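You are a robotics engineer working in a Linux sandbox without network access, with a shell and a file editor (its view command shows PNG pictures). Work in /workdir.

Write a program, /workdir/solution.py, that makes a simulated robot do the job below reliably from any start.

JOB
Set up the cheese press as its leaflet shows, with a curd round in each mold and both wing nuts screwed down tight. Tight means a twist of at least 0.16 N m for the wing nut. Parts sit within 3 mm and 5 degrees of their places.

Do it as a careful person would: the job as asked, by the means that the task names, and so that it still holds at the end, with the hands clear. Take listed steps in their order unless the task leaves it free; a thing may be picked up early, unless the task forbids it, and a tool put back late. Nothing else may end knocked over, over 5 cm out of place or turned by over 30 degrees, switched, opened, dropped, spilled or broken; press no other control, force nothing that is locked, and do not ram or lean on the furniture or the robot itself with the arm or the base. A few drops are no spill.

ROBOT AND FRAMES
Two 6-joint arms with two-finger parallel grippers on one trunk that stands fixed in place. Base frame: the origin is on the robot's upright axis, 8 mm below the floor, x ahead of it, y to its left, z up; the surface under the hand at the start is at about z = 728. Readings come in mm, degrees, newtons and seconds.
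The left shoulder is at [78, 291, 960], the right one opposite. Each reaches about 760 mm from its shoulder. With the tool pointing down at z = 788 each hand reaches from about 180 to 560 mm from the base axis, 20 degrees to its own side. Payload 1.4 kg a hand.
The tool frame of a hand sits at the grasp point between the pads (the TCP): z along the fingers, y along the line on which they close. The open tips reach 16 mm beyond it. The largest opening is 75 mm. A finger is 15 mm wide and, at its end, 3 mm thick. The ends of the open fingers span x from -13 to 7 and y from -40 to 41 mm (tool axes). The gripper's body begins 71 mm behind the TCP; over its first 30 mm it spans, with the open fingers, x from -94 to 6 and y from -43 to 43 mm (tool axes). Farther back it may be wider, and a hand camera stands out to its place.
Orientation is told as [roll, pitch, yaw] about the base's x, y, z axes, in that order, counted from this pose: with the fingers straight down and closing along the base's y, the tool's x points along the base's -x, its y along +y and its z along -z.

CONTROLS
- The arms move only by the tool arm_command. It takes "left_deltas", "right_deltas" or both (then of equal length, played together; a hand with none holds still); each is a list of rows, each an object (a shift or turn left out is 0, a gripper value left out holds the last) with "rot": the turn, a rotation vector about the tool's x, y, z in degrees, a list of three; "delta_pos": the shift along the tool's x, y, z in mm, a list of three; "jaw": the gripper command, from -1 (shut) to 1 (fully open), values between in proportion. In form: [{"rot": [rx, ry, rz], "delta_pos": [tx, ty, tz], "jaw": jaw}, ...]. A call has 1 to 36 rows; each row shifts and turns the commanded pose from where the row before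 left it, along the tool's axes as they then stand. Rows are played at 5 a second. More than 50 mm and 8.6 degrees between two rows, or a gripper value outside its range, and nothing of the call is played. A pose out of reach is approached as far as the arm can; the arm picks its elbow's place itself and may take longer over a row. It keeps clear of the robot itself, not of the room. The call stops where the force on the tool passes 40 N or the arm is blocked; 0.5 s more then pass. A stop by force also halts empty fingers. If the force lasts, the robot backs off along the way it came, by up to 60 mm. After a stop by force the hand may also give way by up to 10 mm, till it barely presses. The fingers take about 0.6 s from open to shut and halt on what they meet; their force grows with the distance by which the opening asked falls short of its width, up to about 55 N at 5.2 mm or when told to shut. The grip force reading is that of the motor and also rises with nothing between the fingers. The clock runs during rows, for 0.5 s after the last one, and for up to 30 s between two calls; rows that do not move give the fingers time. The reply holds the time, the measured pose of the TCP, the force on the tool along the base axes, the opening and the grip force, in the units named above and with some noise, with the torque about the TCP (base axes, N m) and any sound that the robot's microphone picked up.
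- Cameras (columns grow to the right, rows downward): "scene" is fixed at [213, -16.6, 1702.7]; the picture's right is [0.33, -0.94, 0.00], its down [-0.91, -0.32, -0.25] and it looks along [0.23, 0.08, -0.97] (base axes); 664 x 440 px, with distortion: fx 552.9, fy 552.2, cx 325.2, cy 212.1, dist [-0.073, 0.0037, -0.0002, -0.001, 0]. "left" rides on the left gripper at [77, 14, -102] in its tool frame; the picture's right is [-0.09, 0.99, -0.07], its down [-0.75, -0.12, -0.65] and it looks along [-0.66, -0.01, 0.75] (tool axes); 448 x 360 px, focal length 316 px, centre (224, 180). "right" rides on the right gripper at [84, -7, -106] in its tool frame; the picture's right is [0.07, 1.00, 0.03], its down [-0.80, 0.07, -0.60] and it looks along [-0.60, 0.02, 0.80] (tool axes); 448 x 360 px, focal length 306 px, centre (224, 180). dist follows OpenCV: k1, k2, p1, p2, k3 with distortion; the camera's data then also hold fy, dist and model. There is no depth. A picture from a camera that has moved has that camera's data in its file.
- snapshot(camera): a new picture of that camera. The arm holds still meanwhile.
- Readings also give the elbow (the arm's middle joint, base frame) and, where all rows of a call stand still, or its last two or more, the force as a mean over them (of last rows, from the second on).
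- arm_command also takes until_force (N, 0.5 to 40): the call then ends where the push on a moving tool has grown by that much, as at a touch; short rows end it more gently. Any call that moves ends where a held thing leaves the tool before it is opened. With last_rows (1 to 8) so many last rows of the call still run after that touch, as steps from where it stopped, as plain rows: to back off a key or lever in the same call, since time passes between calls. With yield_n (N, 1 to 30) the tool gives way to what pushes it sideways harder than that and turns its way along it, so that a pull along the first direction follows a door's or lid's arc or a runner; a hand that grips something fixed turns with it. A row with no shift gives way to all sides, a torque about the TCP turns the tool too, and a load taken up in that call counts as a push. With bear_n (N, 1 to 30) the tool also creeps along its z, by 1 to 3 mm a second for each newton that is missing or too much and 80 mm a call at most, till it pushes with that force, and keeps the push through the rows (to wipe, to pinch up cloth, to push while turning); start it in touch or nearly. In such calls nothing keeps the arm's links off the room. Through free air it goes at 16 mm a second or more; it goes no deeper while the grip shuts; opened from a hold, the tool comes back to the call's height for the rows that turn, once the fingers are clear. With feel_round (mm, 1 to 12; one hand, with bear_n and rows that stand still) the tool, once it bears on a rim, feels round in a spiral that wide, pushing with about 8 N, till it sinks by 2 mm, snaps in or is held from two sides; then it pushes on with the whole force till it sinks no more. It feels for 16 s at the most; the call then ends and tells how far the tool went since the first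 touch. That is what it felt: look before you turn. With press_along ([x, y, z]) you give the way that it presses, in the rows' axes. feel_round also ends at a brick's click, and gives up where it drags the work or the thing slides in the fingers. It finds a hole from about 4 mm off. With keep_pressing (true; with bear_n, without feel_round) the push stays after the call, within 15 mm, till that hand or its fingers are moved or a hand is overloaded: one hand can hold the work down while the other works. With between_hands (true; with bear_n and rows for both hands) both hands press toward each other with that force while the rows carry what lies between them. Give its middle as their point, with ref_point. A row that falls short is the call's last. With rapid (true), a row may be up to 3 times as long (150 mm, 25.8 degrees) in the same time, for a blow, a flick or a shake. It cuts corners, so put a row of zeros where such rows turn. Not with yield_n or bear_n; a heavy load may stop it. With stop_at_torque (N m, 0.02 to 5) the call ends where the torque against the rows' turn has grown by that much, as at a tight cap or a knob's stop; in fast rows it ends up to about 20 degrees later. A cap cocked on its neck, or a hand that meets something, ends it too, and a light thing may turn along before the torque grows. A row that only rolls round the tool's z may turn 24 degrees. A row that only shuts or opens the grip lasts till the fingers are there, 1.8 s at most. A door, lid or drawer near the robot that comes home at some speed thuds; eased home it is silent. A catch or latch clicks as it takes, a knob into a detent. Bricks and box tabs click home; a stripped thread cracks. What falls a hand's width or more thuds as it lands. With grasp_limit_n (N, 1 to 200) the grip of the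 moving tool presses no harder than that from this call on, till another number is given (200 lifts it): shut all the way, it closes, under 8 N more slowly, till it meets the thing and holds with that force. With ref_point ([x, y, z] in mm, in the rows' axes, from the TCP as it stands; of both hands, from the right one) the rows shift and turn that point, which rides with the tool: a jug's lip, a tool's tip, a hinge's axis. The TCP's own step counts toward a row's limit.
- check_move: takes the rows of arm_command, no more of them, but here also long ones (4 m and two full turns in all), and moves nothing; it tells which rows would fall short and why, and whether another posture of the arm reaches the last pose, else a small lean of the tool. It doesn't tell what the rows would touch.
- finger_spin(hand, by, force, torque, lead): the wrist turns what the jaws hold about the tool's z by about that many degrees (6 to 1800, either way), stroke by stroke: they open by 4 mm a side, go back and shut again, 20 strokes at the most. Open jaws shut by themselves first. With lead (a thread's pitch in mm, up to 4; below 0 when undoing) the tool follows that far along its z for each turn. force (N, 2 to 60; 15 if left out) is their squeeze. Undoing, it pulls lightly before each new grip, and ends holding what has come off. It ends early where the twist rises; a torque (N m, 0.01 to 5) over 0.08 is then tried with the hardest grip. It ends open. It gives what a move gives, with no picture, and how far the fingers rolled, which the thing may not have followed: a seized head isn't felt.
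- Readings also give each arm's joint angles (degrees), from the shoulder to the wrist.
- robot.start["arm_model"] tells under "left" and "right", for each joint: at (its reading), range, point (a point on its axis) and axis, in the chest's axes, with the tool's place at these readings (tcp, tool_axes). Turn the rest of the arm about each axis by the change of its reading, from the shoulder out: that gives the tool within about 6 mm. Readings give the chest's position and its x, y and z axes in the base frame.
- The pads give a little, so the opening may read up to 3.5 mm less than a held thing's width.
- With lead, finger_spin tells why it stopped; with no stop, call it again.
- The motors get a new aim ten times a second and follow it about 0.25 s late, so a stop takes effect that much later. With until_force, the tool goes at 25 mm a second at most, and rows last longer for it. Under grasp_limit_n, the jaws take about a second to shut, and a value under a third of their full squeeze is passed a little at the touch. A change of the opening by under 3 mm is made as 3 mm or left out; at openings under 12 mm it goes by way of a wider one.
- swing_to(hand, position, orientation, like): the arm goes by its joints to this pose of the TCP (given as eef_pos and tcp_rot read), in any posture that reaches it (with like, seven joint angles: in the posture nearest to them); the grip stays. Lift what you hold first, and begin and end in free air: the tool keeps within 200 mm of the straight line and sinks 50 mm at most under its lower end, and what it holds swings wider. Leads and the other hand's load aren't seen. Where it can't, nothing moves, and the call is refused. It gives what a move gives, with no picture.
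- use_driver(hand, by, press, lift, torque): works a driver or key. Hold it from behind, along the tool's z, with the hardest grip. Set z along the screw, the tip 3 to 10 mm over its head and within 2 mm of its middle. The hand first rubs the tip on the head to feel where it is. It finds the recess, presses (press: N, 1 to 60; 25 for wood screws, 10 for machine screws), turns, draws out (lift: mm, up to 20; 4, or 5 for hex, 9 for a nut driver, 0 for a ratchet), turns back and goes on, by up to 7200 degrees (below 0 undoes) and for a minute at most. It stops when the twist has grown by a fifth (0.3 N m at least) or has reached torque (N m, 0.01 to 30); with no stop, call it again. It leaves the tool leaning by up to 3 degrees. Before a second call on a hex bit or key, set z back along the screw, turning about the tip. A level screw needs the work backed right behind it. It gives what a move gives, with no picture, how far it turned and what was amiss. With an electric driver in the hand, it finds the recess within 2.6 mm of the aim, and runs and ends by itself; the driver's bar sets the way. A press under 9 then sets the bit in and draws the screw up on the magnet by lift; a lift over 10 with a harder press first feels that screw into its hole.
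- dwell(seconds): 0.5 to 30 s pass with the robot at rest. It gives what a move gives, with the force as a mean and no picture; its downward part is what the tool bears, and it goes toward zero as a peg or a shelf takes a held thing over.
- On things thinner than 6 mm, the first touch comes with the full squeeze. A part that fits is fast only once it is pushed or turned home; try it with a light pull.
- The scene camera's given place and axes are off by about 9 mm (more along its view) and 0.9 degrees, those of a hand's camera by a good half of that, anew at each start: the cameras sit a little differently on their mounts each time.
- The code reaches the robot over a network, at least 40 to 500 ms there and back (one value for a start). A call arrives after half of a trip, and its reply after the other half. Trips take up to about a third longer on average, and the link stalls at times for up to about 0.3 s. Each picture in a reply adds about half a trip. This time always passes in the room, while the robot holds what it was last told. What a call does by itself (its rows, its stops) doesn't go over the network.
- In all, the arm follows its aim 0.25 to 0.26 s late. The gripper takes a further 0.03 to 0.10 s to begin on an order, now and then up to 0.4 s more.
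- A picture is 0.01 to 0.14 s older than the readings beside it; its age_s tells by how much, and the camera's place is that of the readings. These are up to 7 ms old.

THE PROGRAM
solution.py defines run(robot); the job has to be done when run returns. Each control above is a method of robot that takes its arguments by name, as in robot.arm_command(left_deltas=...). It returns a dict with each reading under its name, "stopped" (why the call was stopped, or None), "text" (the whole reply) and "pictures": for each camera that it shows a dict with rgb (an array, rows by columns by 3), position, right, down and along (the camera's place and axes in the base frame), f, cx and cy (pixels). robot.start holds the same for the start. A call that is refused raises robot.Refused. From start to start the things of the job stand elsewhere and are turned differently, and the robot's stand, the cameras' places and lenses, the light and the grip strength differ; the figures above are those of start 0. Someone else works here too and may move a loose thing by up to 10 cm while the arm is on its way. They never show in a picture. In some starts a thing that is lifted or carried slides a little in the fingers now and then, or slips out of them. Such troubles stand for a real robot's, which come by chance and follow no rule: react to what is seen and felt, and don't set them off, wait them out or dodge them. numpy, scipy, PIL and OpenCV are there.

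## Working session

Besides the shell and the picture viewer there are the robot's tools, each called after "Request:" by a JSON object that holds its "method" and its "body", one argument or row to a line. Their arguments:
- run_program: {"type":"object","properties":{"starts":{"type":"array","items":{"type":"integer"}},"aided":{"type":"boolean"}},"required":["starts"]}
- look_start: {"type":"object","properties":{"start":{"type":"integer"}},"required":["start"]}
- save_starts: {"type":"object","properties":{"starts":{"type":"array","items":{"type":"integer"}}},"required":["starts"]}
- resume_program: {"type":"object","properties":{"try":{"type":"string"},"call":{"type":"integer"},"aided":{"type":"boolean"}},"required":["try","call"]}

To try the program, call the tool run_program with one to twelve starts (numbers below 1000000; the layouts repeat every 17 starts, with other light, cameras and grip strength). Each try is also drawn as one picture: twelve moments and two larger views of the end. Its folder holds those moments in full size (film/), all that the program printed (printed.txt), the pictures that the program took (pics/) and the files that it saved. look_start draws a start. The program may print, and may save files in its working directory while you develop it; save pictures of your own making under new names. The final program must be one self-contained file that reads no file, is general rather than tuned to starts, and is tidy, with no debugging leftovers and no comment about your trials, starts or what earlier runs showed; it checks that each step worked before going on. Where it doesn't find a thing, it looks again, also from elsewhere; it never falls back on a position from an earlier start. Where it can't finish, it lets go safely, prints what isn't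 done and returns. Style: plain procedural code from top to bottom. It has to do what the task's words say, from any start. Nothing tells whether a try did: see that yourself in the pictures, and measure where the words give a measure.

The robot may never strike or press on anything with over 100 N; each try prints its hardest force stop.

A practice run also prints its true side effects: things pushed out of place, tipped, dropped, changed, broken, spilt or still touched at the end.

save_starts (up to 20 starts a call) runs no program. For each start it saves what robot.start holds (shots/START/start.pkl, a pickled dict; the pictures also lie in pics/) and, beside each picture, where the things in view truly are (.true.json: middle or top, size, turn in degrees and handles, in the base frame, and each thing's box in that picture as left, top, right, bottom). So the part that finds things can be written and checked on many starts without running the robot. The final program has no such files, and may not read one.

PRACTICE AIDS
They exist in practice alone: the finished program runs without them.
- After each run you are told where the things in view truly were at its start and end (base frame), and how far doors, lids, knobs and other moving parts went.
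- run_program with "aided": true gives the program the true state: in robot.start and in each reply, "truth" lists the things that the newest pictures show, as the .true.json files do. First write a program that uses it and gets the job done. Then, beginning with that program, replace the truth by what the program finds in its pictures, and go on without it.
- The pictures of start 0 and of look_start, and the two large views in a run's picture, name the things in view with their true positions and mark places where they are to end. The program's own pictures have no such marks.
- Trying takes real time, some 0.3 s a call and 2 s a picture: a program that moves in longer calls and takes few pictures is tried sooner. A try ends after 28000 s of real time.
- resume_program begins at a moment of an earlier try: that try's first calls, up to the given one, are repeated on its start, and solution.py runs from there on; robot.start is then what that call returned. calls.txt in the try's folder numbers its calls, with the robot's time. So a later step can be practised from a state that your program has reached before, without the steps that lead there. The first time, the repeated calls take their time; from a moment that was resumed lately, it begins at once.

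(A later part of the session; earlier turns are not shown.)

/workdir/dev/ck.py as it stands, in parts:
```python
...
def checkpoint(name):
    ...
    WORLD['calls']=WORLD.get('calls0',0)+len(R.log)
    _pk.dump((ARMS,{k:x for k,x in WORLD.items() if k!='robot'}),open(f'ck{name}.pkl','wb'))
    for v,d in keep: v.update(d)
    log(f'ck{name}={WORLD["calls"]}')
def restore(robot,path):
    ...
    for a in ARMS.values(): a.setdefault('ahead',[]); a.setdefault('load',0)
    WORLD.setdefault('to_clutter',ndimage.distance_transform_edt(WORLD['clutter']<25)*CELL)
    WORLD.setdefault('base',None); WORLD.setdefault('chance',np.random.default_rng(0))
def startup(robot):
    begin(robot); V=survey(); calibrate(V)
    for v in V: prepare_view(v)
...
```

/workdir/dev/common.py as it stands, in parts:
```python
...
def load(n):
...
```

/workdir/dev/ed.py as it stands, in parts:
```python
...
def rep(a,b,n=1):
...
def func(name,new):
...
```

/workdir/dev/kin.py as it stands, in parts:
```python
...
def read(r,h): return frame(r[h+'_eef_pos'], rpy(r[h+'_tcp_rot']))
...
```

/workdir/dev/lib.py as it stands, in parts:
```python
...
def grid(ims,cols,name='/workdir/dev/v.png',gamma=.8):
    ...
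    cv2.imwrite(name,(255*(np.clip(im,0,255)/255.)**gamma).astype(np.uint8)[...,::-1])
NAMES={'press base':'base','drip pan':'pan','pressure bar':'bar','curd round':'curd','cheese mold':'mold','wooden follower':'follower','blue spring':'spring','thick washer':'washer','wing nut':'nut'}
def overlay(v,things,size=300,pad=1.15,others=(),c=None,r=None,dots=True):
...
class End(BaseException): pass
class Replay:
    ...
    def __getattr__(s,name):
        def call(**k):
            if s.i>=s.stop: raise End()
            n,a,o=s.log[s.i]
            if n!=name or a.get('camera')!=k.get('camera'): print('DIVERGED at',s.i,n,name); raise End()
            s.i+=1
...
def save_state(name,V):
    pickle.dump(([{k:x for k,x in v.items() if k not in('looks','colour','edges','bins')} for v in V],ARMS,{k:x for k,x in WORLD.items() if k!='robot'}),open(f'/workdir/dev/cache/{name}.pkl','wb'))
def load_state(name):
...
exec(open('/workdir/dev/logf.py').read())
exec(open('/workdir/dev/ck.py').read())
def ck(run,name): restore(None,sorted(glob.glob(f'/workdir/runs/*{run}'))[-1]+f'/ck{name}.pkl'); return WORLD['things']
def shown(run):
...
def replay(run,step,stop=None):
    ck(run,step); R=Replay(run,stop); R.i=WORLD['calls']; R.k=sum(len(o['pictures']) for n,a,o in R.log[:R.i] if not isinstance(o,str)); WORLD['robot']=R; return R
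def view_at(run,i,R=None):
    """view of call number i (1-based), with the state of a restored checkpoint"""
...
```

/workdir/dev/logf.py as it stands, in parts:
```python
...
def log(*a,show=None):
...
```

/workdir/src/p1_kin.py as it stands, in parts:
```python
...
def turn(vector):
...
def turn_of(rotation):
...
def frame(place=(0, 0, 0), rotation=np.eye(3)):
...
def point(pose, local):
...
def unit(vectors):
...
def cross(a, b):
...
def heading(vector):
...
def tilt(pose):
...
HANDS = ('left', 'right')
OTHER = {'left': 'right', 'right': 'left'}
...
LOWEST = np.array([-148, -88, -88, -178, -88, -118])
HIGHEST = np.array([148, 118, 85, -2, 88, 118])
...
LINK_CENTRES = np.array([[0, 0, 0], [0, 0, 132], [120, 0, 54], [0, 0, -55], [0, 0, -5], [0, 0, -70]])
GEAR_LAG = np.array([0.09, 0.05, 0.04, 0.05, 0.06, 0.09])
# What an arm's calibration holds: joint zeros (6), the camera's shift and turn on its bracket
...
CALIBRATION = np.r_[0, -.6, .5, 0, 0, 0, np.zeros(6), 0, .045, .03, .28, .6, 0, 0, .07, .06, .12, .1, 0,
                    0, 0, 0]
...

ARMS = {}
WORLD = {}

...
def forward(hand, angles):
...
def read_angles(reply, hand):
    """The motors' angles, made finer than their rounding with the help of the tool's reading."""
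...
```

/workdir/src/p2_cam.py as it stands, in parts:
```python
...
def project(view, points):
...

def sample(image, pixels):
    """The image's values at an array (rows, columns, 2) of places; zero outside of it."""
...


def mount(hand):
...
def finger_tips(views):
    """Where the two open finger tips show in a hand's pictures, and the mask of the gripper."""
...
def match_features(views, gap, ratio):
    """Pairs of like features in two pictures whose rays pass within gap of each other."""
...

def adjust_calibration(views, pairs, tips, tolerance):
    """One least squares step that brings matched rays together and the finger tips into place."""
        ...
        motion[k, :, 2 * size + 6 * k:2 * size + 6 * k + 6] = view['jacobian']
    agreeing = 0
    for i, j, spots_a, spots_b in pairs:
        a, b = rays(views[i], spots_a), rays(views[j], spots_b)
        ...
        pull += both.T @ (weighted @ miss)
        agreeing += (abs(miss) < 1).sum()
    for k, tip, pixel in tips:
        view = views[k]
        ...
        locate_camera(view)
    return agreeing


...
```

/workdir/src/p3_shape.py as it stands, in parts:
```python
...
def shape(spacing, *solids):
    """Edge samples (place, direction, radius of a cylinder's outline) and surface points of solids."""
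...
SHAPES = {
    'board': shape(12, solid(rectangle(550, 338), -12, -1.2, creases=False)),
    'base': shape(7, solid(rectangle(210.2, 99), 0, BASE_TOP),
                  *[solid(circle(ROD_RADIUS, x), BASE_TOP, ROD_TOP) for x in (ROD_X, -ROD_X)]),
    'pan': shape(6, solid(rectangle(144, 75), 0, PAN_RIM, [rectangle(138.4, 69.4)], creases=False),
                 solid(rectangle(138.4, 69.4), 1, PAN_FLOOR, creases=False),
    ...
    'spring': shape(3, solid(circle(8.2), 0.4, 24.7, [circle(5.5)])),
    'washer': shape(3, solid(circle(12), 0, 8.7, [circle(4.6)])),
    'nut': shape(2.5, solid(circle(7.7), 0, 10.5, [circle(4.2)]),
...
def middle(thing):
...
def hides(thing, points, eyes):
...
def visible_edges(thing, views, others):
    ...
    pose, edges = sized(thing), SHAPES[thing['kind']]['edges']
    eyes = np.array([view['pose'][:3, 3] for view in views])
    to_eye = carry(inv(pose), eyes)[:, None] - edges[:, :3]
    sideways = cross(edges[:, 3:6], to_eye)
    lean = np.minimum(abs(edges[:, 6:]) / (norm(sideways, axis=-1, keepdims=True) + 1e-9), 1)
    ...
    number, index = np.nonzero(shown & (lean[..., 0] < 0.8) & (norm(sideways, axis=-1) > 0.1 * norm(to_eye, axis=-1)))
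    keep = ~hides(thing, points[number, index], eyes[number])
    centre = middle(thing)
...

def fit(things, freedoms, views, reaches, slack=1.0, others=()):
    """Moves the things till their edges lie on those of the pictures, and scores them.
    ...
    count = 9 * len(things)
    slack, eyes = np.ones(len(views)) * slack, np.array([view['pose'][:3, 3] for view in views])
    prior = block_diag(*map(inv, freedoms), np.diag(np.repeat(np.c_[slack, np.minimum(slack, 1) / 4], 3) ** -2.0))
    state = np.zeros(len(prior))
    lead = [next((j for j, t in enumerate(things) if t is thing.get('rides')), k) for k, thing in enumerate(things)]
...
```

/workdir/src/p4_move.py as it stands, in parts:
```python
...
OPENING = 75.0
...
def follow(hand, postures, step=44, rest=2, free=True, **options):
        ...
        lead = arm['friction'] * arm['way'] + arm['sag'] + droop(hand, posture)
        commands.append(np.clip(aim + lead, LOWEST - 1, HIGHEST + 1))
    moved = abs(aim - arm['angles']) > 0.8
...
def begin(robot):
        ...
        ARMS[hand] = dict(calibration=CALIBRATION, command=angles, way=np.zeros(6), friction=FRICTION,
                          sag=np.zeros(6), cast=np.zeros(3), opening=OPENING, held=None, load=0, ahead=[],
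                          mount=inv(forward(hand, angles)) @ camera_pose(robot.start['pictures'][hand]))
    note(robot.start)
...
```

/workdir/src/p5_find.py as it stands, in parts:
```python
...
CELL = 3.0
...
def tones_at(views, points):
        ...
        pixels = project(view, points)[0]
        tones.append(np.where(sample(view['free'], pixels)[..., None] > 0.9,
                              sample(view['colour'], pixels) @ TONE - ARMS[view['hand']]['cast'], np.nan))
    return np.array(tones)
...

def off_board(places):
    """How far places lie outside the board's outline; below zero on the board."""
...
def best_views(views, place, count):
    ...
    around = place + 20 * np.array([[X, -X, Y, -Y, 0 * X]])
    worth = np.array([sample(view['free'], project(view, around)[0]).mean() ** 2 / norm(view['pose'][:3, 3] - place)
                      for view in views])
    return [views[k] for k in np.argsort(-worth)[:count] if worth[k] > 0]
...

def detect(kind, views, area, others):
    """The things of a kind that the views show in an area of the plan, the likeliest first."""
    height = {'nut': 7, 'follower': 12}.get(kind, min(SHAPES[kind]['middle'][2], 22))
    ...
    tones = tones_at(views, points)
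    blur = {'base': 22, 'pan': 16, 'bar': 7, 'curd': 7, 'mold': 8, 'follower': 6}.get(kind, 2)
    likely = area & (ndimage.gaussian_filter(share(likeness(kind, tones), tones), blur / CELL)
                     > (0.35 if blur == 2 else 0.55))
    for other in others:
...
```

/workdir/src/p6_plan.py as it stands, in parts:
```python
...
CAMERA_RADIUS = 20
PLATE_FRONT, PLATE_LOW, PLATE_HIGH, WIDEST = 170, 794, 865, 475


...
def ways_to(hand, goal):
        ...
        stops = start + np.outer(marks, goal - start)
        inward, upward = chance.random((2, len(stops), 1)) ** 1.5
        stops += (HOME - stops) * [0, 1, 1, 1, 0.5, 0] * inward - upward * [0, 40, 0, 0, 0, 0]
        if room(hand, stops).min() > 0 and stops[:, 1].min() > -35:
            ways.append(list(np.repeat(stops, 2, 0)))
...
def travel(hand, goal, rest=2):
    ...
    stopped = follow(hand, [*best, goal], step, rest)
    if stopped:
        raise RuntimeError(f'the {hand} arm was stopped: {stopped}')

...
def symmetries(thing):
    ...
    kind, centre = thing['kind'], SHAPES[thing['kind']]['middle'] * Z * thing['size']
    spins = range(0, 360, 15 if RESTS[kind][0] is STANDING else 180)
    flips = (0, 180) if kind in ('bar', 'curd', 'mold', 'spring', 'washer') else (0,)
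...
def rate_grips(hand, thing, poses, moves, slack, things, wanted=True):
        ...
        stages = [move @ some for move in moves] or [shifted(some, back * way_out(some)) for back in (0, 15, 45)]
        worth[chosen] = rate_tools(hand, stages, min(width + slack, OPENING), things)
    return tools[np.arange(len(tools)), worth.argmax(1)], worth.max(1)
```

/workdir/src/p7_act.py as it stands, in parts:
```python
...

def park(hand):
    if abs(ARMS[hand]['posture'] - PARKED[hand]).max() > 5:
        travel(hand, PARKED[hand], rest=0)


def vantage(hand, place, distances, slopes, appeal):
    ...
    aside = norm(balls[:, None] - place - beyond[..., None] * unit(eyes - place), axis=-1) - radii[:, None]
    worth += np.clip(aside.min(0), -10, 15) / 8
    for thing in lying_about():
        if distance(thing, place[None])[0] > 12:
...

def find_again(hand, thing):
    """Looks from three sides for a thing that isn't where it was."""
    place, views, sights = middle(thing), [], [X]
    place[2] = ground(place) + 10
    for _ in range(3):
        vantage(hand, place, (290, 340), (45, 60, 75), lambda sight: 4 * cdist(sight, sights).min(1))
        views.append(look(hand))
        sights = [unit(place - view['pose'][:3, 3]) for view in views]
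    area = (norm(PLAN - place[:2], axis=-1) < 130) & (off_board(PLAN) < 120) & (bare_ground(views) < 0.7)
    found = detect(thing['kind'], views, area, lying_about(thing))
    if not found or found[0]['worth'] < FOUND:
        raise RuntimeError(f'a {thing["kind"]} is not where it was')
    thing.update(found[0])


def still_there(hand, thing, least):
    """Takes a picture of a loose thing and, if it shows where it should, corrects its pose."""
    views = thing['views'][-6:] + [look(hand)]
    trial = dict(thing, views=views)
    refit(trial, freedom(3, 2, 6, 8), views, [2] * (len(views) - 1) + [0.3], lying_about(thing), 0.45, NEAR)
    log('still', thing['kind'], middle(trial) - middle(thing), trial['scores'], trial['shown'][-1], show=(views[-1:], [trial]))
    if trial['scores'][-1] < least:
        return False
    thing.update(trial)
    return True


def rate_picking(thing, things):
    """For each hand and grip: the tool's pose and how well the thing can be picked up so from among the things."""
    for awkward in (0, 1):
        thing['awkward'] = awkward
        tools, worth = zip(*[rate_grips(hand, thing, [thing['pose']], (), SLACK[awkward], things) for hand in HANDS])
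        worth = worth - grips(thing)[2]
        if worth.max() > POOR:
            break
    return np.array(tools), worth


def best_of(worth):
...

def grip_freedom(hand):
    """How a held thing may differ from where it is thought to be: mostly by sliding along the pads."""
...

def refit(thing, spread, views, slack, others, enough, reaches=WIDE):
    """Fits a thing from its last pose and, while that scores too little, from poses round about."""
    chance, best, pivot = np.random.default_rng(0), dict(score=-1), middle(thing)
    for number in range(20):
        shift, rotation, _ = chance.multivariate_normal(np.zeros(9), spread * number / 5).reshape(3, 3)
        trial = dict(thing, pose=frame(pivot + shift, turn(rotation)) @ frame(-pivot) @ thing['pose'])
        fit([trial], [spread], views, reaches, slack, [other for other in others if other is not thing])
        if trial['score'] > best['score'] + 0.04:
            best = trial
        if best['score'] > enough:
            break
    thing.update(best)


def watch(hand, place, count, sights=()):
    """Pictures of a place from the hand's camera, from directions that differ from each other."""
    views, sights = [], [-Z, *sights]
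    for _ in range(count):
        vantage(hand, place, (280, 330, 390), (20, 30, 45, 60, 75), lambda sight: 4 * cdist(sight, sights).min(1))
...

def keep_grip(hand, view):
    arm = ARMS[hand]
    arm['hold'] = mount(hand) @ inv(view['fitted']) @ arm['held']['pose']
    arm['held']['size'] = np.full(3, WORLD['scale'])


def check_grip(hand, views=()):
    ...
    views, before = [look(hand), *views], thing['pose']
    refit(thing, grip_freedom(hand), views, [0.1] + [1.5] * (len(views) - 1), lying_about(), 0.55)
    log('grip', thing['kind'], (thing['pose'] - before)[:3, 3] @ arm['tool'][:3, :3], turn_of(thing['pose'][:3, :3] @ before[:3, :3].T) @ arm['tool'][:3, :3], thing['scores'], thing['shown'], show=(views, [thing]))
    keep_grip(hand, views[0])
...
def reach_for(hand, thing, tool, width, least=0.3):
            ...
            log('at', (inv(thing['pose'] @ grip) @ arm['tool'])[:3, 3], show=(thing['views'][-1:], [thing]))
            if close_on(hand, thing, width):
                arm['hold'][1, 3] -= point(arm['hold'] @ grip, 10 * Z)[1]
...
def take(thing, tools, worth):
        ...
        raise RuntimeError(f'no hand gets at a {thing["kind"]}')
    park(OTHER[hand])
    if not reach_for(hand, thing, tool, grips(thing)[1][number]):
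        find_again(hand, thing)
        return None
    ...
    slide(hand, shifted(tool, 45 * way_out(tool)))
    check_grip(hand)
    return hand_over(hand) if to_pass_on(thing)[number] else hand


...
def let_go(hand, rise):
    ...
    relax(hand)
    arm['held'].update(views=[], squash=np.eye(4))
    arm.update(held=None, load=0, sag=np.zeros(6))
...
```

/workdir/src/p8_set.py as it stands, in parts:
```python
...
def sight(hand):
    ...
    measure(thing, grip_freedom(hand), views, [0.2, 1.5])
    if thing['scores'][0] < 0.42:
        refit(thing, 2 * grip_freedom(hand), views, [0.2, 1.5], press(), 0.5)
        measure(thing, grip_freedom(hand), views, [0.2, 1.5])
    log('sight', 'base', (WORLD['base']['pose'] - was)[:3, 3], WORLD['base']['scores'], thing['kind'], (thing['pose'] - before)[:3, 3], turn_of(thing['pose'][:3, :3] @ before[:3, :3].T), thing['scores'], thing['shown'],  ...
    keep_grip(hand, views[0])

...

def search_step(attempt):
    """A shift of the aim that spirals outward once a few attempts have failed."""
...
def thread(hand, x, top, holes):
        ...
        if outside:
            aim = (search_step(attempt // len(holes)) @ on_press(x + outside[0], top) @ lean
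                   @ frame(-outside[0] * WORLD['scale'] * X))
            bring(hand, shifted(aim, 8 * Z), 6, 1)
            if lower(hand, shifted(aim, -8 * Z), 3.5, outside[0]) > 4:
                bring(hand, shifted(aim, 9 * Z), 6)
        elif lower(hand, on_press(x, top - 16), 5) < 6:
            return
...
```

```bash
cd /workdir/dev; cat > t36.py <<'E'
from lib import *
import warnings,re; warnings.simplefilter('ignore')
for d in sorted(glob.glob('/workdir/runs/02[46]_start*')):
    run=os.path.basename(d)
    R=Replay(run); restore(None,sorted(glob.glob(d+'/ck*.pkl'))[0]); best=[]; WORLD['level']=np.eye(4)
    for a in ARMS.values(): a['held']=None; a['calibration']=0*CALIBRATION
    for i,(n,a,o) in enumerate(R.log):
        if n!='arm_command' or isinstance(o,str): continue
        h=[k for k in a if 'deltas' in k][0][:-7]; q=read_angles(o,h); P,r=arm_balls(h,q,o[h+'_grip_width']); x,y,z=P.T
        gap=np.hypot(np.maximum(x-170,0),z-np.clip(z,794,865))-r; k=gap.argmin(); e=(round(gap[k]),i+1,P[k].round(0).tolist(),point(inv(forward(h,q)),P[k]).round().tolist(),round(r[k]),o[h+'_grip_width'])
        m=re.search(r'\(row \d+: (.*?degrees)\)',o['text'])
        if m: print('  REFUSED',run,e,m.group(1),o[h+'_eef_pos'])
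        else: best.append(e)
    for b in sorted(best)[:6:2]:
        if b[0]<12: print(run,b)
E
python t36.py | cut -c1-200
```

```text
024_start110 (4, 566, [191.0, 250.0, 858.0], [-9.0, -38.0, -74.0], 17, 54.7)
024_start110 (4, 573, [191.0, 254.0, 814.0], [-9.0, -38.0, -74.0], 17, 22.0)
024_start110 (7, 568, [194.0, 252.0, 830.0], [-9.0, -38.0, -74.0], 17, 38.5)
026_start105 (-3, 144, [155.0, -30.0, 882.0], [87.0, 6.0, -109.0], 20, 15.1)
026_start105 (-2, 142, [155.0, -29.0, 883.0], [87.0, 6.0, -109.0], 20, 25.8)
026_start105 (4, 477, [175.0, -141.0, 801.0], [5.0, -29.0, 15.0], 1, 54.9)
  REFUSED 026_start106 (111, 480, [219.0, -62.0, 966.0], [5.0, 39.0, 15.0], 1, 74.8) joint 4 at its end (1 is at the shoulder); short by 6.0 mm and 3.0 degrees [247.8, -90.8, 976.2]
  REFUSED 026_start108 (7, 328, [190.0, 100.0, 865.0], [-8.0, -41.0, -54.0], 13, 55.0) the arm would meet the robot's body; short by 10.0 mm and 1.0 degrees [221.1, 140.1, 819.0]
  REFUSED 026_start108 (7, 428, [190.0, 106.0, 865.0], [-8.0, -41.0, -54.0], 13, 55.0) the arm would meet the robot's body; short by 6.0 mm and 0.0 degrees [221.1, 143.7, 817.5]
026_start108 (0, 208, [138.0, -175.0, 885.0], [91.0, 12.0, -112.0], 20, 61.1)
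026_start108 (0, 210, [138.0, -175.0, 885.0], [91.0, 12.0, -112.0], 20, 41.8)
026_start108 (2, 331, [185.0, 96.0, 863.0], [-8.0, -48.0, -54.0], 13, 69.0)
```

```bash
cd /workdir/dev; cat > t30.py <<'E'
from lib import *
import warnings; warnings.simplefilter('ignore')
T=ck('026_start106',4); m=[t for t in T if t['kind']=='mold' and middle(t)[1]>0][0]
I=[]
for ids in ((360,362,364),(429,431,433)):
    V=[view_at('026_start106',i) for i in ids]
    bare=bare_ground(V); area=(norm(PLAN-middle(m)[:2],axis=-1)<130)&(off_board(PLAN)<120)&(bare<.7)
    tones=tones_at(V,at_height(PLAN,ground(PLAN)+22)); like=ndimage.gaussian_filter(share(likeness('mold',tones),tones),8/CELL)
    c=((middle(m)[:2]-PLAN[0,0])/CELL).astype(int); print(bare[c[0],c[1]],like[c[0]-2:c[0]+3,c[1]],tones[:,c[0],c[1]])
    for f in detect('mold',V,area,lying_about(m))[:2]: print(middle(f),tilt(f['pose']),f['rough'],f['score'],f['colour'],f['worth'])
    cells=PLAN[c[0]-6:c[0]+7,c[1]-6:c[1]+7].reshape(-1,2)
    for g in guesses('mold',cells,V):
        r=g['score']; fit([g],[freedom(6,3,8,10)],V,CLOSE); print('  ',middle(g),tilt(g['pose']),r,g['scores'],coloured_right(g,V))
E
python t30.py
```

```text
0.0 [0.5  0.49 0.5  0.51 0.52] [[-1.15  0.04  0.03]
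 [-0.52  0.29  0.25]
 [-0.3   0.24  0.22]]
[596.2  356.18 747.13] 87.86478357498552 0.23281482198963996 0.22224683776987933 0.5901151986749512 0.22528173283107475
[630.54 236.53 749.46] 89.09052006921581 0.18893377597515398 0.18554355789919663 0.6997447636111908 0.1872386669371753
   [607.   285.38 747.56] 0.7403841173141315 0.42259076989215355 [0.24 0.4  0.33] 0.6443338436410695
   [606.06 288.21 748.02] 88.05540059089616 0.2555391154158006 [0.21 0.21 0.25] 0.5723803865494009
   [605.7  288.18 747.83] 89.42210369344173 0.2397643535509022 [0.19 0.2  0.24] 0.5755279245454832
0.0 [0.28 0.26 0.26 0.27 0.3 ] [[-0.92  0.04  0.01]
 [-0.48  0.29  0.25]
 [-1.37  0.12  0.01]]
[664.13 169.09 737.24] 85.77672658038676 0.2960872737372794 0.3798482654223109 0.9683498433784351 0.33796776957979513
[661.89 209.89 736.58] 86.04481957496108 0.28920887538364953 0.3217768442954483 0.9816437405963903 0.3054928598395489
   [605.8  282.19 748.16] 0.6444463150463436 0.558450471370592 [0.55 0.41 0.55] 0.41767846746426307
   [606.47 280.69 743.75] 7.369378889644229 0.3039347656771668 [0.31 0.36 0.27] 0.4188416469904631
   [605.93 272.2  747.47] 91.9446056409807 0.2556121371207981 [0.33 0.13 0.17] 0.3292332127104094
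```

```bash
cd /workdir/dev; rm -rf ../src_026; cp -r ../src ../src_026; cat > e1.py <<'E'
from ed import *
rep("GEAR_LAG = np.array([0.09,","GEAR_LAG = np.array([0.13,")
# alignment of later pictures
func('calibrate','''
def describe(view, hidden):
    """Notes a picture's features, but for those near the hidden part of it."""
    room = (~ndimage.binary_dilation(hidden, iterations=5)).astype(np.uint8)
    spots, looks = cv2.SIFT_create(900, 3, 0.01).detectAndCompute(cv2.cvtColor(view['rgb'], cv2.COLOR_RGB2GRAY), room)
    view['spots'] = np.array([spot.pt for spot in spots]) - 0.25
    view['looks'] = np.sqrt(looks / looks.sum(1, keepdims=True)) if spots else None


def calibrate(views):
    """Finds the joints' zeros and the cameras' mounts from overlapping pictures of the room."""
    WORLD.update(survey=views, tips=[])
    for hand in HANDS:
        own = [k for k, view in enumerate(views) if view['hand'] == hand]
        found, gripper = finger_tips([views[k] for k in own])
        WORLD['tips'] += [(own[0], tip, pixel) for tip, pixel in found]
        for k in own:
            describe(views[k], gripper)
    for gap, ratio, tolerances in ((60, 0.75, (40, 30, 20, 14, 10, 7, 5, 3, 2)), (6, 0.9, (3, 2, 1.5, 1, 1, 1))):
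        pairs = match_features(views, gap, ratio)
        for tolerance in tolerances:
            adjust_calibration(views, pairs, tolerance)


def align(views):
    """Makes later pictures agree with each other and with those of the survey."""
    for view in views:
        describe(view, view['free'] == 0)
    pairs = match_features(WORLD['survey'] + views, 10, 0.85)
    for tolerance in (7, 5, 3, 2, 1.5, 1, 1):
        adjust_calibration(WORLD['survey'] + views, pairs, tolerance)
''')
rep("def adjust_calibration(views, pairs, tips, tolerance):","def adjust_calibration(views, pairs, tolerance):")
rep("    agreeing = 0\n","")
rep("        agreeing += (abs(miss) < 1).sum()\n","")
rep("    return agreeing\n","")
rep("for k, tip, pixel in tips:","for k, tip, pixel in WORLD['tips']:")
# the plate hides things
rep("PLATE_FRONT, PLATE_LOW, PLATE_HIGH, WIDEST = 170, 794, 865, 475\n","WIDEST = 475\n")
rep("ARMS = {}\n","# The plate that the arms stand on juts out over the table.\nPLATE_FRONT, PLATE_LOW, PLATE_HIGH = 170, 794, 865\n\nARMS = {}\n")
rep('''def sample(image, pixels):''','''def screened(points, eyes):
    """Whether the robot's plate stands between each point and its eye."""
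    part = (PLATE_HIGH - points[..., 2]) / np.maximum(eyes[..., 2] - points[..., 2], 1)
    return (part > 0) & (part < 1) & (points[..., 0] + part * (eyes[..., 0] - points[..., 0]) < PLATE_FRONT)


def sample(image, pixels):''')
rep("keep = ~hides(thing, points[number, index], eyes[number])","keep = ~hides(thing, points[number, index], eyes[number]) & ~screened(points[number, index], eyes[number])")
rep('''        tones.append(np.where(sample(view['free'], pixels)[..., None] > 0.9,
                              sample(view['colour'], pixels) @ TONE - ARMS[view['hand']]['cast'], np.nan))''','''        shown = (sample(view['free'], pixels) > 0.9) & ~screened(points, view['pose'][:3, 3])
        tones.append(np.where(shown[..., None], sample(view['colour'], pixels) @ TONE - ARMS[view['hand']]['cast'], np.nan))''')
rep('''    worth = np.array([sample(view['free'], project(view, around)[0]).mean() ** 2 / norm(view['pose'][:3, 3] - place)
                      for view in views])''','''    worth = np.array([sample(view['free'], project(view, around)[0]).mean() ** 2 / norm(view['pose'][:3, 3] - place)
                      * ~screened(place, view['pose'][:3, 3]) for view in views])''')
rep("    worth += np.clip(aside.min(0), -10, 15) / 8\n","    worth += np.clip(aside.min(0), -10, 15) / 8 - 6 * screened(place - 30 * X, eyes)\n")
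# joint 1 slack in fits
rep('''def fit(things, freedoms''','''def camera_freedom(view, slack):
    """How far a camera may be off: by slack mm to any side, and by the play of the arm's first joint."""
    swing = view['jacobian'][:, 0] * slack / 5
    return np.diag(np.repeat([slack, min(slack, 1) / 4], 3) ** 2) + np.outer(swing, swing)


def fit(things, freedoms''')
rep('''    slack, eyes = np.ones(len(views)) * slack, np.array([view['pose'][:3, 3] for view in views])
    prior = block_diag(*map(inv, freedoms), np.diag(np.repeat(np.c_[slack, np.minimum(slack, 1) / 4], 3) ** -2.0))
''','''    eyes = np.array([view['pose'][:3, 3] for view in views])
    prior = block_diag(*map(inv, [*freedoms, *map(camera_freedom, views, np.ones(len(views)) * slack)]))
''')
rep("'washer': shape(3,","'washer': shape(1.8,")
# refit
func('refit','''
def refit(thing, spread, views, slack, others, enough, reaches=WIDE):
    """Fits a thing from its last pose and, while that scores too little, from poses round about."""
    chance, best, pivot = np.random.default_rng(0), dict(merit=-1), middle(thing)
    axis = thing['pose'][:3, 2] * is_round(thing['kind'])
    for number in range(20):
        shift, rotation, grow = chance.multivariate_normal(np.zeros(9), spread * number / 5).reshape(3, 3)
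        move = frame(pivot + shift, turn(rotation - axis * (axis @ rotation))) @ frame(-pivot)
        trial = dict(thing, pose=move @ thing['pose'], size=thing['size'] * (1 + grow))
        fit([trial], [spread], views, reaches, slack, [other for other in others if other is not thing])
        change = np.r_[middle(trial) - pivot, turn_of(trial['pose'][:3, :3] @ thing['pose'][:3, :3].T)]
        trial['merit'] = trial['score'] - min(change @ inv(spread[:6, :6]) @ change / 200, 0.1)
        if trial['merit'] > best['merit'] + 0.03:
            best = trial
        if best['merit'] > enough:
            break
    thing.update(best)
''')
rep('''def off_board(places):''','''def is_round(kind):
    return RESTS[kind][0] is STANDING


def off_board(places):''')
rep("15 if RESTS[kind][0] is STANDING else 180","15 if is_round(kind) else 180")
func('grip_freedom','''
def blur(thing):
    """By what share blurred edges may make a thing look smaller or larger."""
    return 0.25 / SHAPES[thing['kind']]['reach']


def grip_freedom(hand):
    """How a held thing may differ from where it is thought to be: by sliding along the pads, and in depth."""
    tool, thing = ARMS[hand]['tool'], ARMS[hand]['held']
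    turns = np.vstack([tool[:3, :3].T * [[2], [5], [3]], thing['pose'][:3, 2] * 7 * (thing['kind'] == 'base')])
    moves = np.vstack([np.c_[tool[:3, :3].T * [[2.5], [1], [1.5]], np.zeros((3, 3))],
                       np.c_[np.radians(cross(turns, middle(thing) - tool[:3, 3])), turns]])
    deeper = np.r_[(thing['pose'] - tool @ mount(hand))[:3, 3], 0, 0, 0, 1, 1, 1] * blur(thing)
    return block_diag(moves.T @ moves, freedom(0, 0, 0, 0, blur(thing))[6:, 6:]) + np.outer(deeper, deeper)
''')
rep("    arm['held']['size'] = np.full(3, WORLD['scale'])\n","")
rep("arm['held'].update(views=[], squash=np.eye(4))","arm['held'].update(views=[], squash=np.eye(4), size=np.full(3, WORLD['scale']))")
func('still_there','''
def still_there(hand, thing, least):
    """Takes a picture of a loose thing and, if it shows about where it should, corrects its pose."""
    view, trial, others = look(hand), dict(thing), lying_about(thing)
    refit(trial, freedom(4, 1, 2, 4, blur(thing)), [view], 0.3, others, 0.45)
    if trial['shown'][0] < 10:
        return True
    earlier = [dict(old, pose=shifted(old['pose'], middle(trial) - middle(thing))) for old in thing['views'][-6:]]
    refit(trial, freedom(2, 2, 6, 8, blur(thing)), [*earlier, view], [2] * len(earlier) + [0.3], others, 0.4, NEAR)
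    log('still', thing['kind'], middle(trial) - middle(thing), trial['scores'], trial['shown'][-1], '%.3f' % (trial['size'][0] / WORLD['scale']), show=([view], [trial]))
    if trial['scores'][-1] < least:
        return False
    thing.update(trial, views=[*earlier, view])
    return True
''')
rep("    if thing['scores'][0] < 0.42:\n        refit(thing, 2 * grip_freedom","    if min(thing['scores'][0], thing['score']) < 0.42:\n        refit(thing, 2 * grip_freedom")
rep("thing['scores'], thing['shown'], show=(views, [thing, *press()]))\n    keep_grip","thing['scores'], thing['shown'], '%.3f' % (thing['size'][0] / WORLD['scale']), show=(views, [thing, *press()]))\n    keep_grip")
# searching again
rep("def detect(kind, views, area, others):\n    \"\"\"The things of a kind that the views show in an area of the plan, the likeliest first.\"\"\"","def detect(kind, views, area, others, strict=1.0):\n    \"\"\"The things of a kind that the views show in an area of the plan, the likeliest first.\n\n    strict tells how much a place has to have the kind's colour to be tried.\n    \"\"\"")
rep('''    blur = {'base': 22,''','''    breadth = {'base': 22,''')
rep('''tones), blur / CELL)
                     > (0.35 if blur == 2 else 0.55))''','''tones), breadth / CELL)
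                     > strict * (0.35 if breadth == 2 else 0.55))''')
func('find_again','''
def find_again(hand, thing):
    """Looks from four sides for a thing that isn't where it was."""
    place, views, sights = middle(thing), [], [X]
    place[2] = ground(place) + 10
    for _ in range(4):
        vantage(hand, place, (290, 340), (45, 60, 75), lambda sight: 4 * cdist(sight, sights).min(1))
        views.append(look(hand))
        sights = [unit(place - view['pose'][:3, 3]) for view in views]
    align(views)
    area = (norm(PLAN - place[:2], axis=-1) < 130) & (off_board(PLAN) < 120) & (bare_ground(views) < 0.7)
    found = detect(thing['kind'], views, area, lying_about(thing), 0.4)
    log('found', *[(middle(one), '%.0f %.2f' % (tilt(one['pose']), one['worth'])) for one in found[:2]], show=(views, found[:1] or [thing]))
    if not found or found[0]['worth'] < FOUND:
        raise RuntimeError(f'a {thing["kind"]} is not where it was')
    thing.update(found[0])
''')
rep("        park(hand)\n    return views\n","        park(hand)\n    align(views)\n    return views\n")
# picking
func('rate_picking','''
def rate_picking(thing, things):
    """For each hand and grip: the tool's pose and how well the thing can be picked up so from among the things."""
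    for awkward in (0, 1):
        thing['awkward'] = awkward
        tools, worth = zip(*[rate_grips(hand, thing, [thing['pose']], (), SLACK[awkward], things) for hand in HANDS])
        worth = worth - grips(thing)[2]
        if worth.max() > POOR:
            break
    return np.array(tools), worth
''')
rep('''        worth[chosen] = rate_tools(hand, stages, min(width + slack, OPENING), things)
''','''        worth[chosen] = rate_tools(hand, stages, min(width + slack, OPENING), things)
    if not moves:
        worth -= 8 * screened(middle(thing) - 10 * X, (tools @ mount(hand))[..., :3, 3] + 15 * Z)
        for tried in ARMS[hand]['tried']:
            worth -= 5 * (norm((tools - tried) * [50, 50, 50, 1], axis=(-2, -1)) < 35)
''')
rep("held=None, load=0, ahead=[],\n","held=None, load=0, ahead=[], tried=[],\n")
rep("    park(OTHER[hand])\n    if not reach_for(","    park(OTHER[hand])\n    ARMS[hand]['tried'].append(tool)\n    if not reach_for(")
rep("    check_grip(hand)\n    return hand_over","    check_grip(hand)\n    ARMS[hand]['tried'].pop()\n    return hand_over")
rep("            if close_on(hand, thing, width):","            if norm((thing['pose'] @ grip - arm['tool'])[:3, 3]) < 7 and close_on(hand, thing, width):")
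# reach
func('slide','''
def within_reach(hand, tool):
    """A pose of the tool, turned by a few degrees if the arm does not reach it otherwise."""
    leans = sorted(itertools.product(range(-9, 10, 3), repeat=3), key=norm)
    tools = tool @ [frame(rotation=turn(lean)) for lean in leans]
    reached = room(hand, posture_for(hand, tools)) > -2
    if not reached.any():
        raise RuntimeError(f'the {hand} arm does not reach')
    return tools[reached.argmax()]


def slide(hand, tool, step=12, **options):
    postures = straight(hand, ARMS[hand]['tool'], within_reach(hand, tool), 0.9 * step)
    return follow(hand, postures[np.isfinite(postures).all(1)], step * 2, **options)
''')
rep("np.clip(aim + lead, LOWEST - 1, HIGHEST + 1)","np.clip(aim + lead, LOWEST, HIGHEST)")
rep('''    if stopped:
        raise RuntimeError(f'the {hand} arm was stopped''','''    if stopped and (stopped != 'out of reach' or abs(arm['posture'] - goal).max() > 8):
        raise RuntimeError(f'the {hand} arm was stopped''')
rep('''        inward, upward = chance.random((2, len(stops), 1)) ** 1.5
        stops += (HOME - stops) * [0, 1, 1, 1, 0.5, 0] * inward - upward * [0, 40, 0, 0, 0, 0]
''','''        inward, upward, aside = chance.random((3, len(stops), 1)) ** 1.5
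        stops += (HOME - stops) * ([0, 1, 1, 1, 0.5, 0] * inward + [0.6, 0, 0, 0, 0, 0] * aside ** 3)
        stops -= upward * [0, 40, 0, 0, 0, 0]
''')
# threading
func('search_step','''
def search_step(hand, attempt):
    """A shift of the aim that spirals outward once a few attempts have failed, farthest along the camera's view."""
    step = turn(Z * 137 * attempt) @ X * np.clip(attempt / 3 - 0.7, 0, 2.5) * [1.5, 0.7, 0]
    return frame(turn(Z * heading(ARMS[hand]['tool'][:3, 0])) @ step)
''')
rep('''            aim = (search_step(attempt // len(holes)) @ on_press(x + outside[0], top) @ lean
                   @ frame(-outside[0] * WORLD['scale'] * X))
            bring(hand, shifted(aim, 8 * Z), 6, 1)
            if lower(hand, shifted(aim, -8 * Z), 3.5, outside[0]) > 4:
                bring(hand, shifted(aim, 9 * Z), 6)
''','''            level, to_hole = search_step(hand, attempt // len(holes)) @ on_press(x, top), frame(outside[0] * WORLD['scale'] * X)
            leaning = level @ to_hole @ lean @ inv(to_hole)
            bring(hand, shifted(leaning, 8 * Z), 6, 1)
            if lower(hand, shifted(leaning if len(outside) > 1 else level, -8 * Z), 3.5, outside[0]) > 4:
                bring(hand, shifted(leaning, (9 if x else 7.5) * Z), 6)
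''')
E
python e1.py
python - <<'E'
s=open('/workdir/dev/ck.py').read()
s=s.replace("""open(f'ck{name}.pkl','wb'))""","""open(f'ck{name}.pkl','wb'))
    if not __import__('os').path.exists('survey.pkl'): _pk.dump([{k:v[k] for k in ('hand','f','centre','angles','way','slack','spots','looks','pose','jacobian')} for v in WORLD['survey']] if not keep or all('looks' in v for v in WORLD['survey']) else [dict({k:v[k] for k in ('hand','f','centre','angles','way','slack','spots','pose','jacobian')},looks=v['looks'] if 'looks' in v else [d for u,d in keep if u is v][0]['looks']) for v in WORLD['survey']],open('survey.pkl','wb'))""")
s=s.replace("if k!='robot'}","if k not in('robot','survey')}")
s=s.replace("""    WORLD.setdefault('to_clutter'""","""    for a in ARMS.values(): a.setdefault('tried',[])
    sp=__import__('os').path.dirname(path)+'/survey.pkl'
    if __import__('os').path.exists(sp): WORLD['survey']=_pk.load(open(sp,'rb'))
    WORLD.setdefault('to_clutter'""")
open('/workdir/dev/ck.py','w').write(s)
E
cat > mks.py <<'E'
# make survey.pkl (+tips) for older runs
from lib import *
import warnings; warnings.simplefilter('ignore')
for run in sys.argv[1:]:
    ck(run,0); R=Replay(run); S=[view_at(run,i+1,R) for i,(n,a,o) in enumerate(R.log[:54]) if n=='snapshot']
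    calibrate(S); pickle.dump([{k:v[k] for k in ('hand','f','centre','angles','way','slack','spots','looks','pose','jacobian')} for v in S],open(R.dir+'/survey.pkl','wb'))
    for f in glob.glob(R.dir+'/ck*.pkl'):
        A,W=pickle.load(open(f,'rb')); W['tips']=WORLD['tips']; pickle.dump((A,W),open(f,'wb'))
E
python mks.py 026_start105 026_start106 026_start108 026_start109
cat > rp.py <<'E'
# rp.py run ck [stop]: replay one step with the current code
from lib import *
import lib,warnings,traceback; warnings.simplefilter('ignore')
R=replay(sys.argv[1],sys.argv[2],int(sys.argv[3]) if len(sys.argv)>3 else None)
try: next_step()
except End: print('end')
except RuntimeError as e: print(e,[f.name for f in traceback.extract_tb(e.__traceback__)][2:])
E
python rp.py 026_start109 13 785 | cut -c1-170; python rp.py 026_start108 10 590 | cut -c1-170;  python rp.py 026_start106 4 | cut -c1-170; df -h /workdir | tail -1
```

```text
[745 0s] direct -4.7
[745 0s] take washer [466.5 239.9 739.0] tilt 3 left 9 -4.7 [0.03 0.01 -1.00] 
[748 1145s] still washer [2.0 -0.3 0.0] [0.76 0.79 0.73 0.77 0.76 0.75 0.76] 92 0.978
[750 1146s] still washer [-0.25 -0.44 0.42] [0.79 0.73 0.76 0.76 0.76 0.76 0.71] 91 0.971
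[751 1148s] at [-0.93 -0.18 0.55]
[752 1149s] closed washer 38.90 24.46
DIVERGED at 759 snapshot arm_command
end
[563 0s] direct -4.7
[563 0s] take bar [248.8 -33.8 738.0] tilt 0 left 30 -4.7 [0.01 -0.17 -0.98] 
[566 1001s] still bar [1.8 1.4 -0.1] [0.87 0.81 0.76 0.89 0.68 0.71 0.87] 76 1.001
[568 1003s] still bar [-0.7 -1.4 -0.6] [0.81 0.76 0.89 0.68 0.72 0.87 0.86] 80 1.001
[569 1004s] at [1.1 0.9 -1.4]
[570 1006s] closed bar 31.00 31.27
[573 1008s] grip bar [10.4 -1.0 2.2] [-0.7 3.2 -1.1] [0.51] [58]
[573 1008s] goal left -1.9 [343.4 -20.4 843.8]
[577 1017s] sight base [0.42 0.35 -0.05] [0.82 0.69] bar [3.0 -9.0 -7.6] [-1.0 -3.6 0.2] [0.80 0.49] [66 117] 0.994
[578 1019s] lower [-7.8 2.5 -13.2] [-9.2 -2.8 2.4] lead [1.9 -1.2 2.1] [4.8 -4.2 0.7]
[580 1019s] sight base [0.05 -0.55 0.68] [0.84 0.65] bar [0.5 2.0 1.3] [6.4 1.5 0.6] [0.68 0.24] [64 126] 0.995
[580 1019s] thread [-4.5 -3.1 8.2] [-5.8 5.2 -0.8]
[582 1023s] lower [-8.0 -2.2 13.1] [-6.4 -3.7 1.0] lead [4.0 0.3 2.1] [-0.7 1.4 9.5]
[585 1025s] sight base [1.9 1.8 -0.4] [0.77 0.71] bar [-2.3 1.5 -2.9] [1.1 3.3 -0.9] [0.82 0.58] [71 131] 0.993
[585 1025s] thread [-0.6 4.2 0.6] [-1.9 5.1 3.9]
[587 1029s] lower [-1.9 5.1 5.7] [-2.7 -3.9 -0.5] lead [5.3 -1.8 2.1] [2.5 -4.1 7.0]
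[590 1030s] sight base [0.08 0.30 -0.30] [0.87 0.71] bar [-0.41 -0.23 -0.48] [-1.7 0.3 -0.2] [0.76 0.63] [69 132] 0.992
[590 1030s] thread [1.1 3.4 0.4] [-0.2 3.4 4.6]
end
[355 0s] direct -7.8
[355 0s] take mold [609.3 288.7 746.1] tilt 7 left 13 -7.8 [0.09 0.21 -0.97] 
[358 681s] still mold [1.3 -2.5 -0.8] [0.39 0.54 0.48 0.44 0.50 0.54 0.18] 121 0.989
DIVERGED at 366 arm_command snapshot
end
/dev/vda        252G  7.7G   74G  10% /
```

```bash
cd /workdir/dev; python - <<'E'
s=open('lib.py').read()
s=s.replace("""            n,a,o=s.log[s.i]
""","""            kindof=lambda n,a: 2 if n=='snapshot' else 1 if 'grasp_limit_n' in a else 0
            if s.__dict__.get('loose'):
                while kindof(*s.log[s.i][:2])<kindof(name,k): s.lastmove=s.log[s.i][2]; note(s.lastmove); s.i+=1
                if kindof(*s.log[s.i][:2])>kindof(name,k): return s.lastmove
            n,a,o=s.log[s.i]
            if n!='snapshot': s.lastmove=o
""").replace("R.i=WORLD['calls'];","R.i=WORLD['calls']; R.loose=True;")
open('lib.py','w').write(s)
E
python rp.py 026_start109 13 785 | grep -v lower | cut -c1-170
cat > t37.py <<'E'
from lib import *
import lib,warnings; warnings.simplefilter('ignore')
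R=replay('026_start108',10,573); cg=check_grip
def _cg(h,views=()):
    t=ARMS[h]['held']; v=look(h); I=[overlay(v,[t],500,r=90)]
    t2=dict(t); fit([t2],[grip_freedom(h)],[v],WIDE,.1); print(t2['score'],(t2['pose']-t['pose'])[:3,3]@ARMS[h]['tool'][:3,:3]); I.append(overlay(v,[t2],500,r=90))
    t2=dict(t); fit([t2],[grip_freedom(h)],[v],CLOSE,.1); print(t2['score'],(t2['pose']-t['pose'])[:3,3]@ARMS[h]['tool'][:3,:3]); I.append(overlay(v,[t2],500,r=90))
    grid(I,3); raise End()
lib.check_grip=_cg
try: next_step()
except End: pass
E
python t37.py | tail -2
```

```text
[745 0s] direct -4.7
[745 0s] take washer [466.5 239.9 739.0] tilt 3 left 9 -4.7 [0.03 0.01 -1.00] 
[748 1145s] still washer [2.0 -0.3 0.0] [0.76 0.79 0.73 0.77 0.76 0.75 0.76] 92 0.978
[750 1146s] still washer [-0.25 -0.44 0.42] [0.79 0.73 0.76 0.76 0.76 0.76 0.71] 91 0.971
[751 1148s] at [-0.93 -0.18 0.55]
[753 1151s] closed washer 22.60 24.46
[756 1154s] grip washer [-0.12 -0.12 0.66] [0.1 -1.1 -0.0] [0.71] [59]
[756 1154s] goal left -1.8 [360.2 80.2 892.0]
[760 1164s] sight base [0.33 -0.61 0.07] [0.51 0.58] washer [-0.25 0.40 0.30] [0.34 0.11 -0.02] [0.66 0.13] [59 2] 0.950
[763 1167s] sight base [0.40 -0.35 0.34] [0.53 0.54] washer [-0.8 0.8 1.3] [0.43 0.68 -0.02] [0.57 0.38] [59 9] 0.938
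[763 1167s] thread [2.3 2.3 13.3]
[768 1172s] sight base [-0.20 -0.59 -0.20] [0.53 0.56] washer [-0.66 0.56 0.73] [0.32 0.86 -0.04] [0.54 0.38] [57 8] 0.938
[768 1172s] thread [3.6 4.4 11.5]
[773 1177s] sight base [0.4 1.4 -0.6] [0.51 0.58] washer [0.08 -0.08 0.16] [0.17 0.50 0.00] [0.56 0.46] [57 11] 0.944
[773 1177s] thread [3.0 2.8 10.4]
[778 1182s] sight base [-0.2 -1.0 0.6] [0.51 0.58] washer [-0.10 -0.17 0.38] [0.09 0.35 0.08] [0.58 0.48] [57 8] 0.945
[778 1182s] thread [2.8 1.9 13.1]
[783 1186s] sight base [0.5 1.1 -0.7] [0.51 0.58] washer [-0.13 0.14 -0.04] [-0.9 -1.5 -0.0] [0.58 0.41] [58 9] 0.942
[783 1186s] thread [2.3 2.5 11.5]
end
0.1924528522066613 [1.2  0.81 0.39]
0.13123149421913985 [ 1.13 -0.31  0.08]
```

View /workdir/dev/v.png

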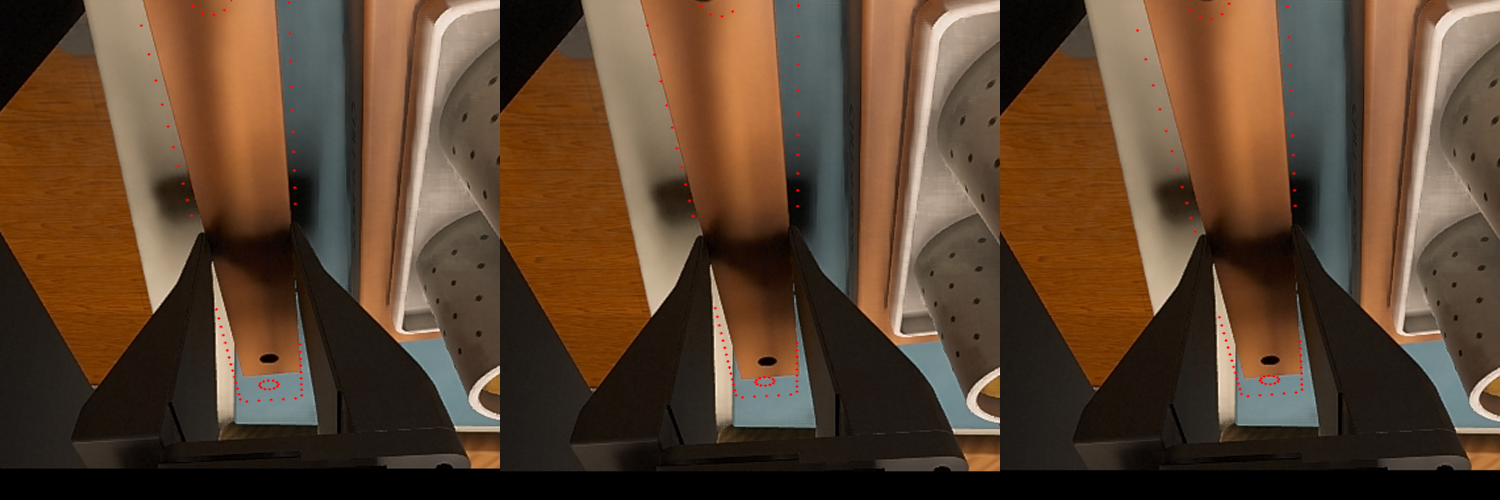

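```bash
cd /workdir/dev; cat > e2.py <<'E'
from ed import *
rep('''def keep_grip(hand, view):
    arm = ARMS[hand]
    arm['hold'] = mount(hand) @ inv(view['fitted']) @ arm['held']['pose']
''','''def fit_in_fingers(hand, views, slack, others):
    """Fits the held thing where it was in the fingers or, if that scores little, where it may have slid to."""
    thing, closing, trials = ARMS[hand]['held'], ARMS[hand]['tool'][:3, 1], []
    for sunk in range(0, 21, 5):
        trials.append(dict(thing, pose=shifted(thing['pose'], sunk * (closing * closing[2] - Z))))
        refit(trials[-1], grip_freedom(hand), views, slack, others, 0.55)
        trials[-1]['merit'] -= 0.08 * (sunk > 0)
        if trials[0]['merit'] > 0.55:
            break
    thing.update(max(trials, key=lambda trial: trial['merit']))


def keep_grip(hand, view):
    """Notes how the thing sits in the fingers. One that has slid far is no longer held safely."""
    arm = ARMS[hand]
    before, arm['hold'] = arm['hold'], mount(hand) @ inv(view['fitted']) @ arm['held']['pose']
    if norm((arm['hold'] @ inv(before))[:3, 3]) > 7 and not arm['held'].get('slid'):
        arm['held']['slid'] = True
        raise RuntimeError(f'the {arm["held"]["kind"]} slid in the fingers')
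''')
rep("    refit(thing, grip_freedom(hand), views, [0.1] + [1.5] * (len(views) - 1), lying_about(), 0.55)\n","    fit_in_fingers(hand, views, [0.1] + [1.5] * (len(views) - 1), lying_about())\n")
rep("        refit(thing, 2 * grip_freedom(hand), views, [0.2, 1.5], press(), 0.5)\n","        fit_in_fingers(hand, views, [0.2, 1.5], press())\n")
rep("arm['held'].update(views=[], squash","arm['held'].update(views=[], slid=False, squash")
E
python e2.py; python rp.py 026_start108 10 590 | cut -c1-170 | tail -2; python - <<'E'
from lib import *
R=Replay('026_start109')
for i in (762,767,772,777,782):
    T=R.log[i-1][2]['truth']; b=[t for t in T if t['name']=='press base'][0]; w=max([t for t in T if t['name']=='thick washer'],key=lambda t:t['centre'][2])
    d=turn(-Z*(b['yaw']%180))@np.subtract(w['centre'],b['centre'])/1.019; print(i,d+[-84.4,0,86.2-4.35-171.5],b['yaw'])
E
```

```text
[573 1008s] grip bar [1.8 -0.3 14.7] [-0.1 -0.2 -1.0] [0.90] [62]
the bar slid in the fingers ['set_up', 'stack', 'fetch', 'take', 'check_grip', 'keep_grip']
762 [ 3.83  4.06 12.41] -92.0
767 [ 4.71  7.04 10.45] -92.0
772 [4.78 5.08 9.47] -92.0
777 [ 3.83  4.06 12.41] -92.0
782 [ 3.83  4.06 10.45] -92.0
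```

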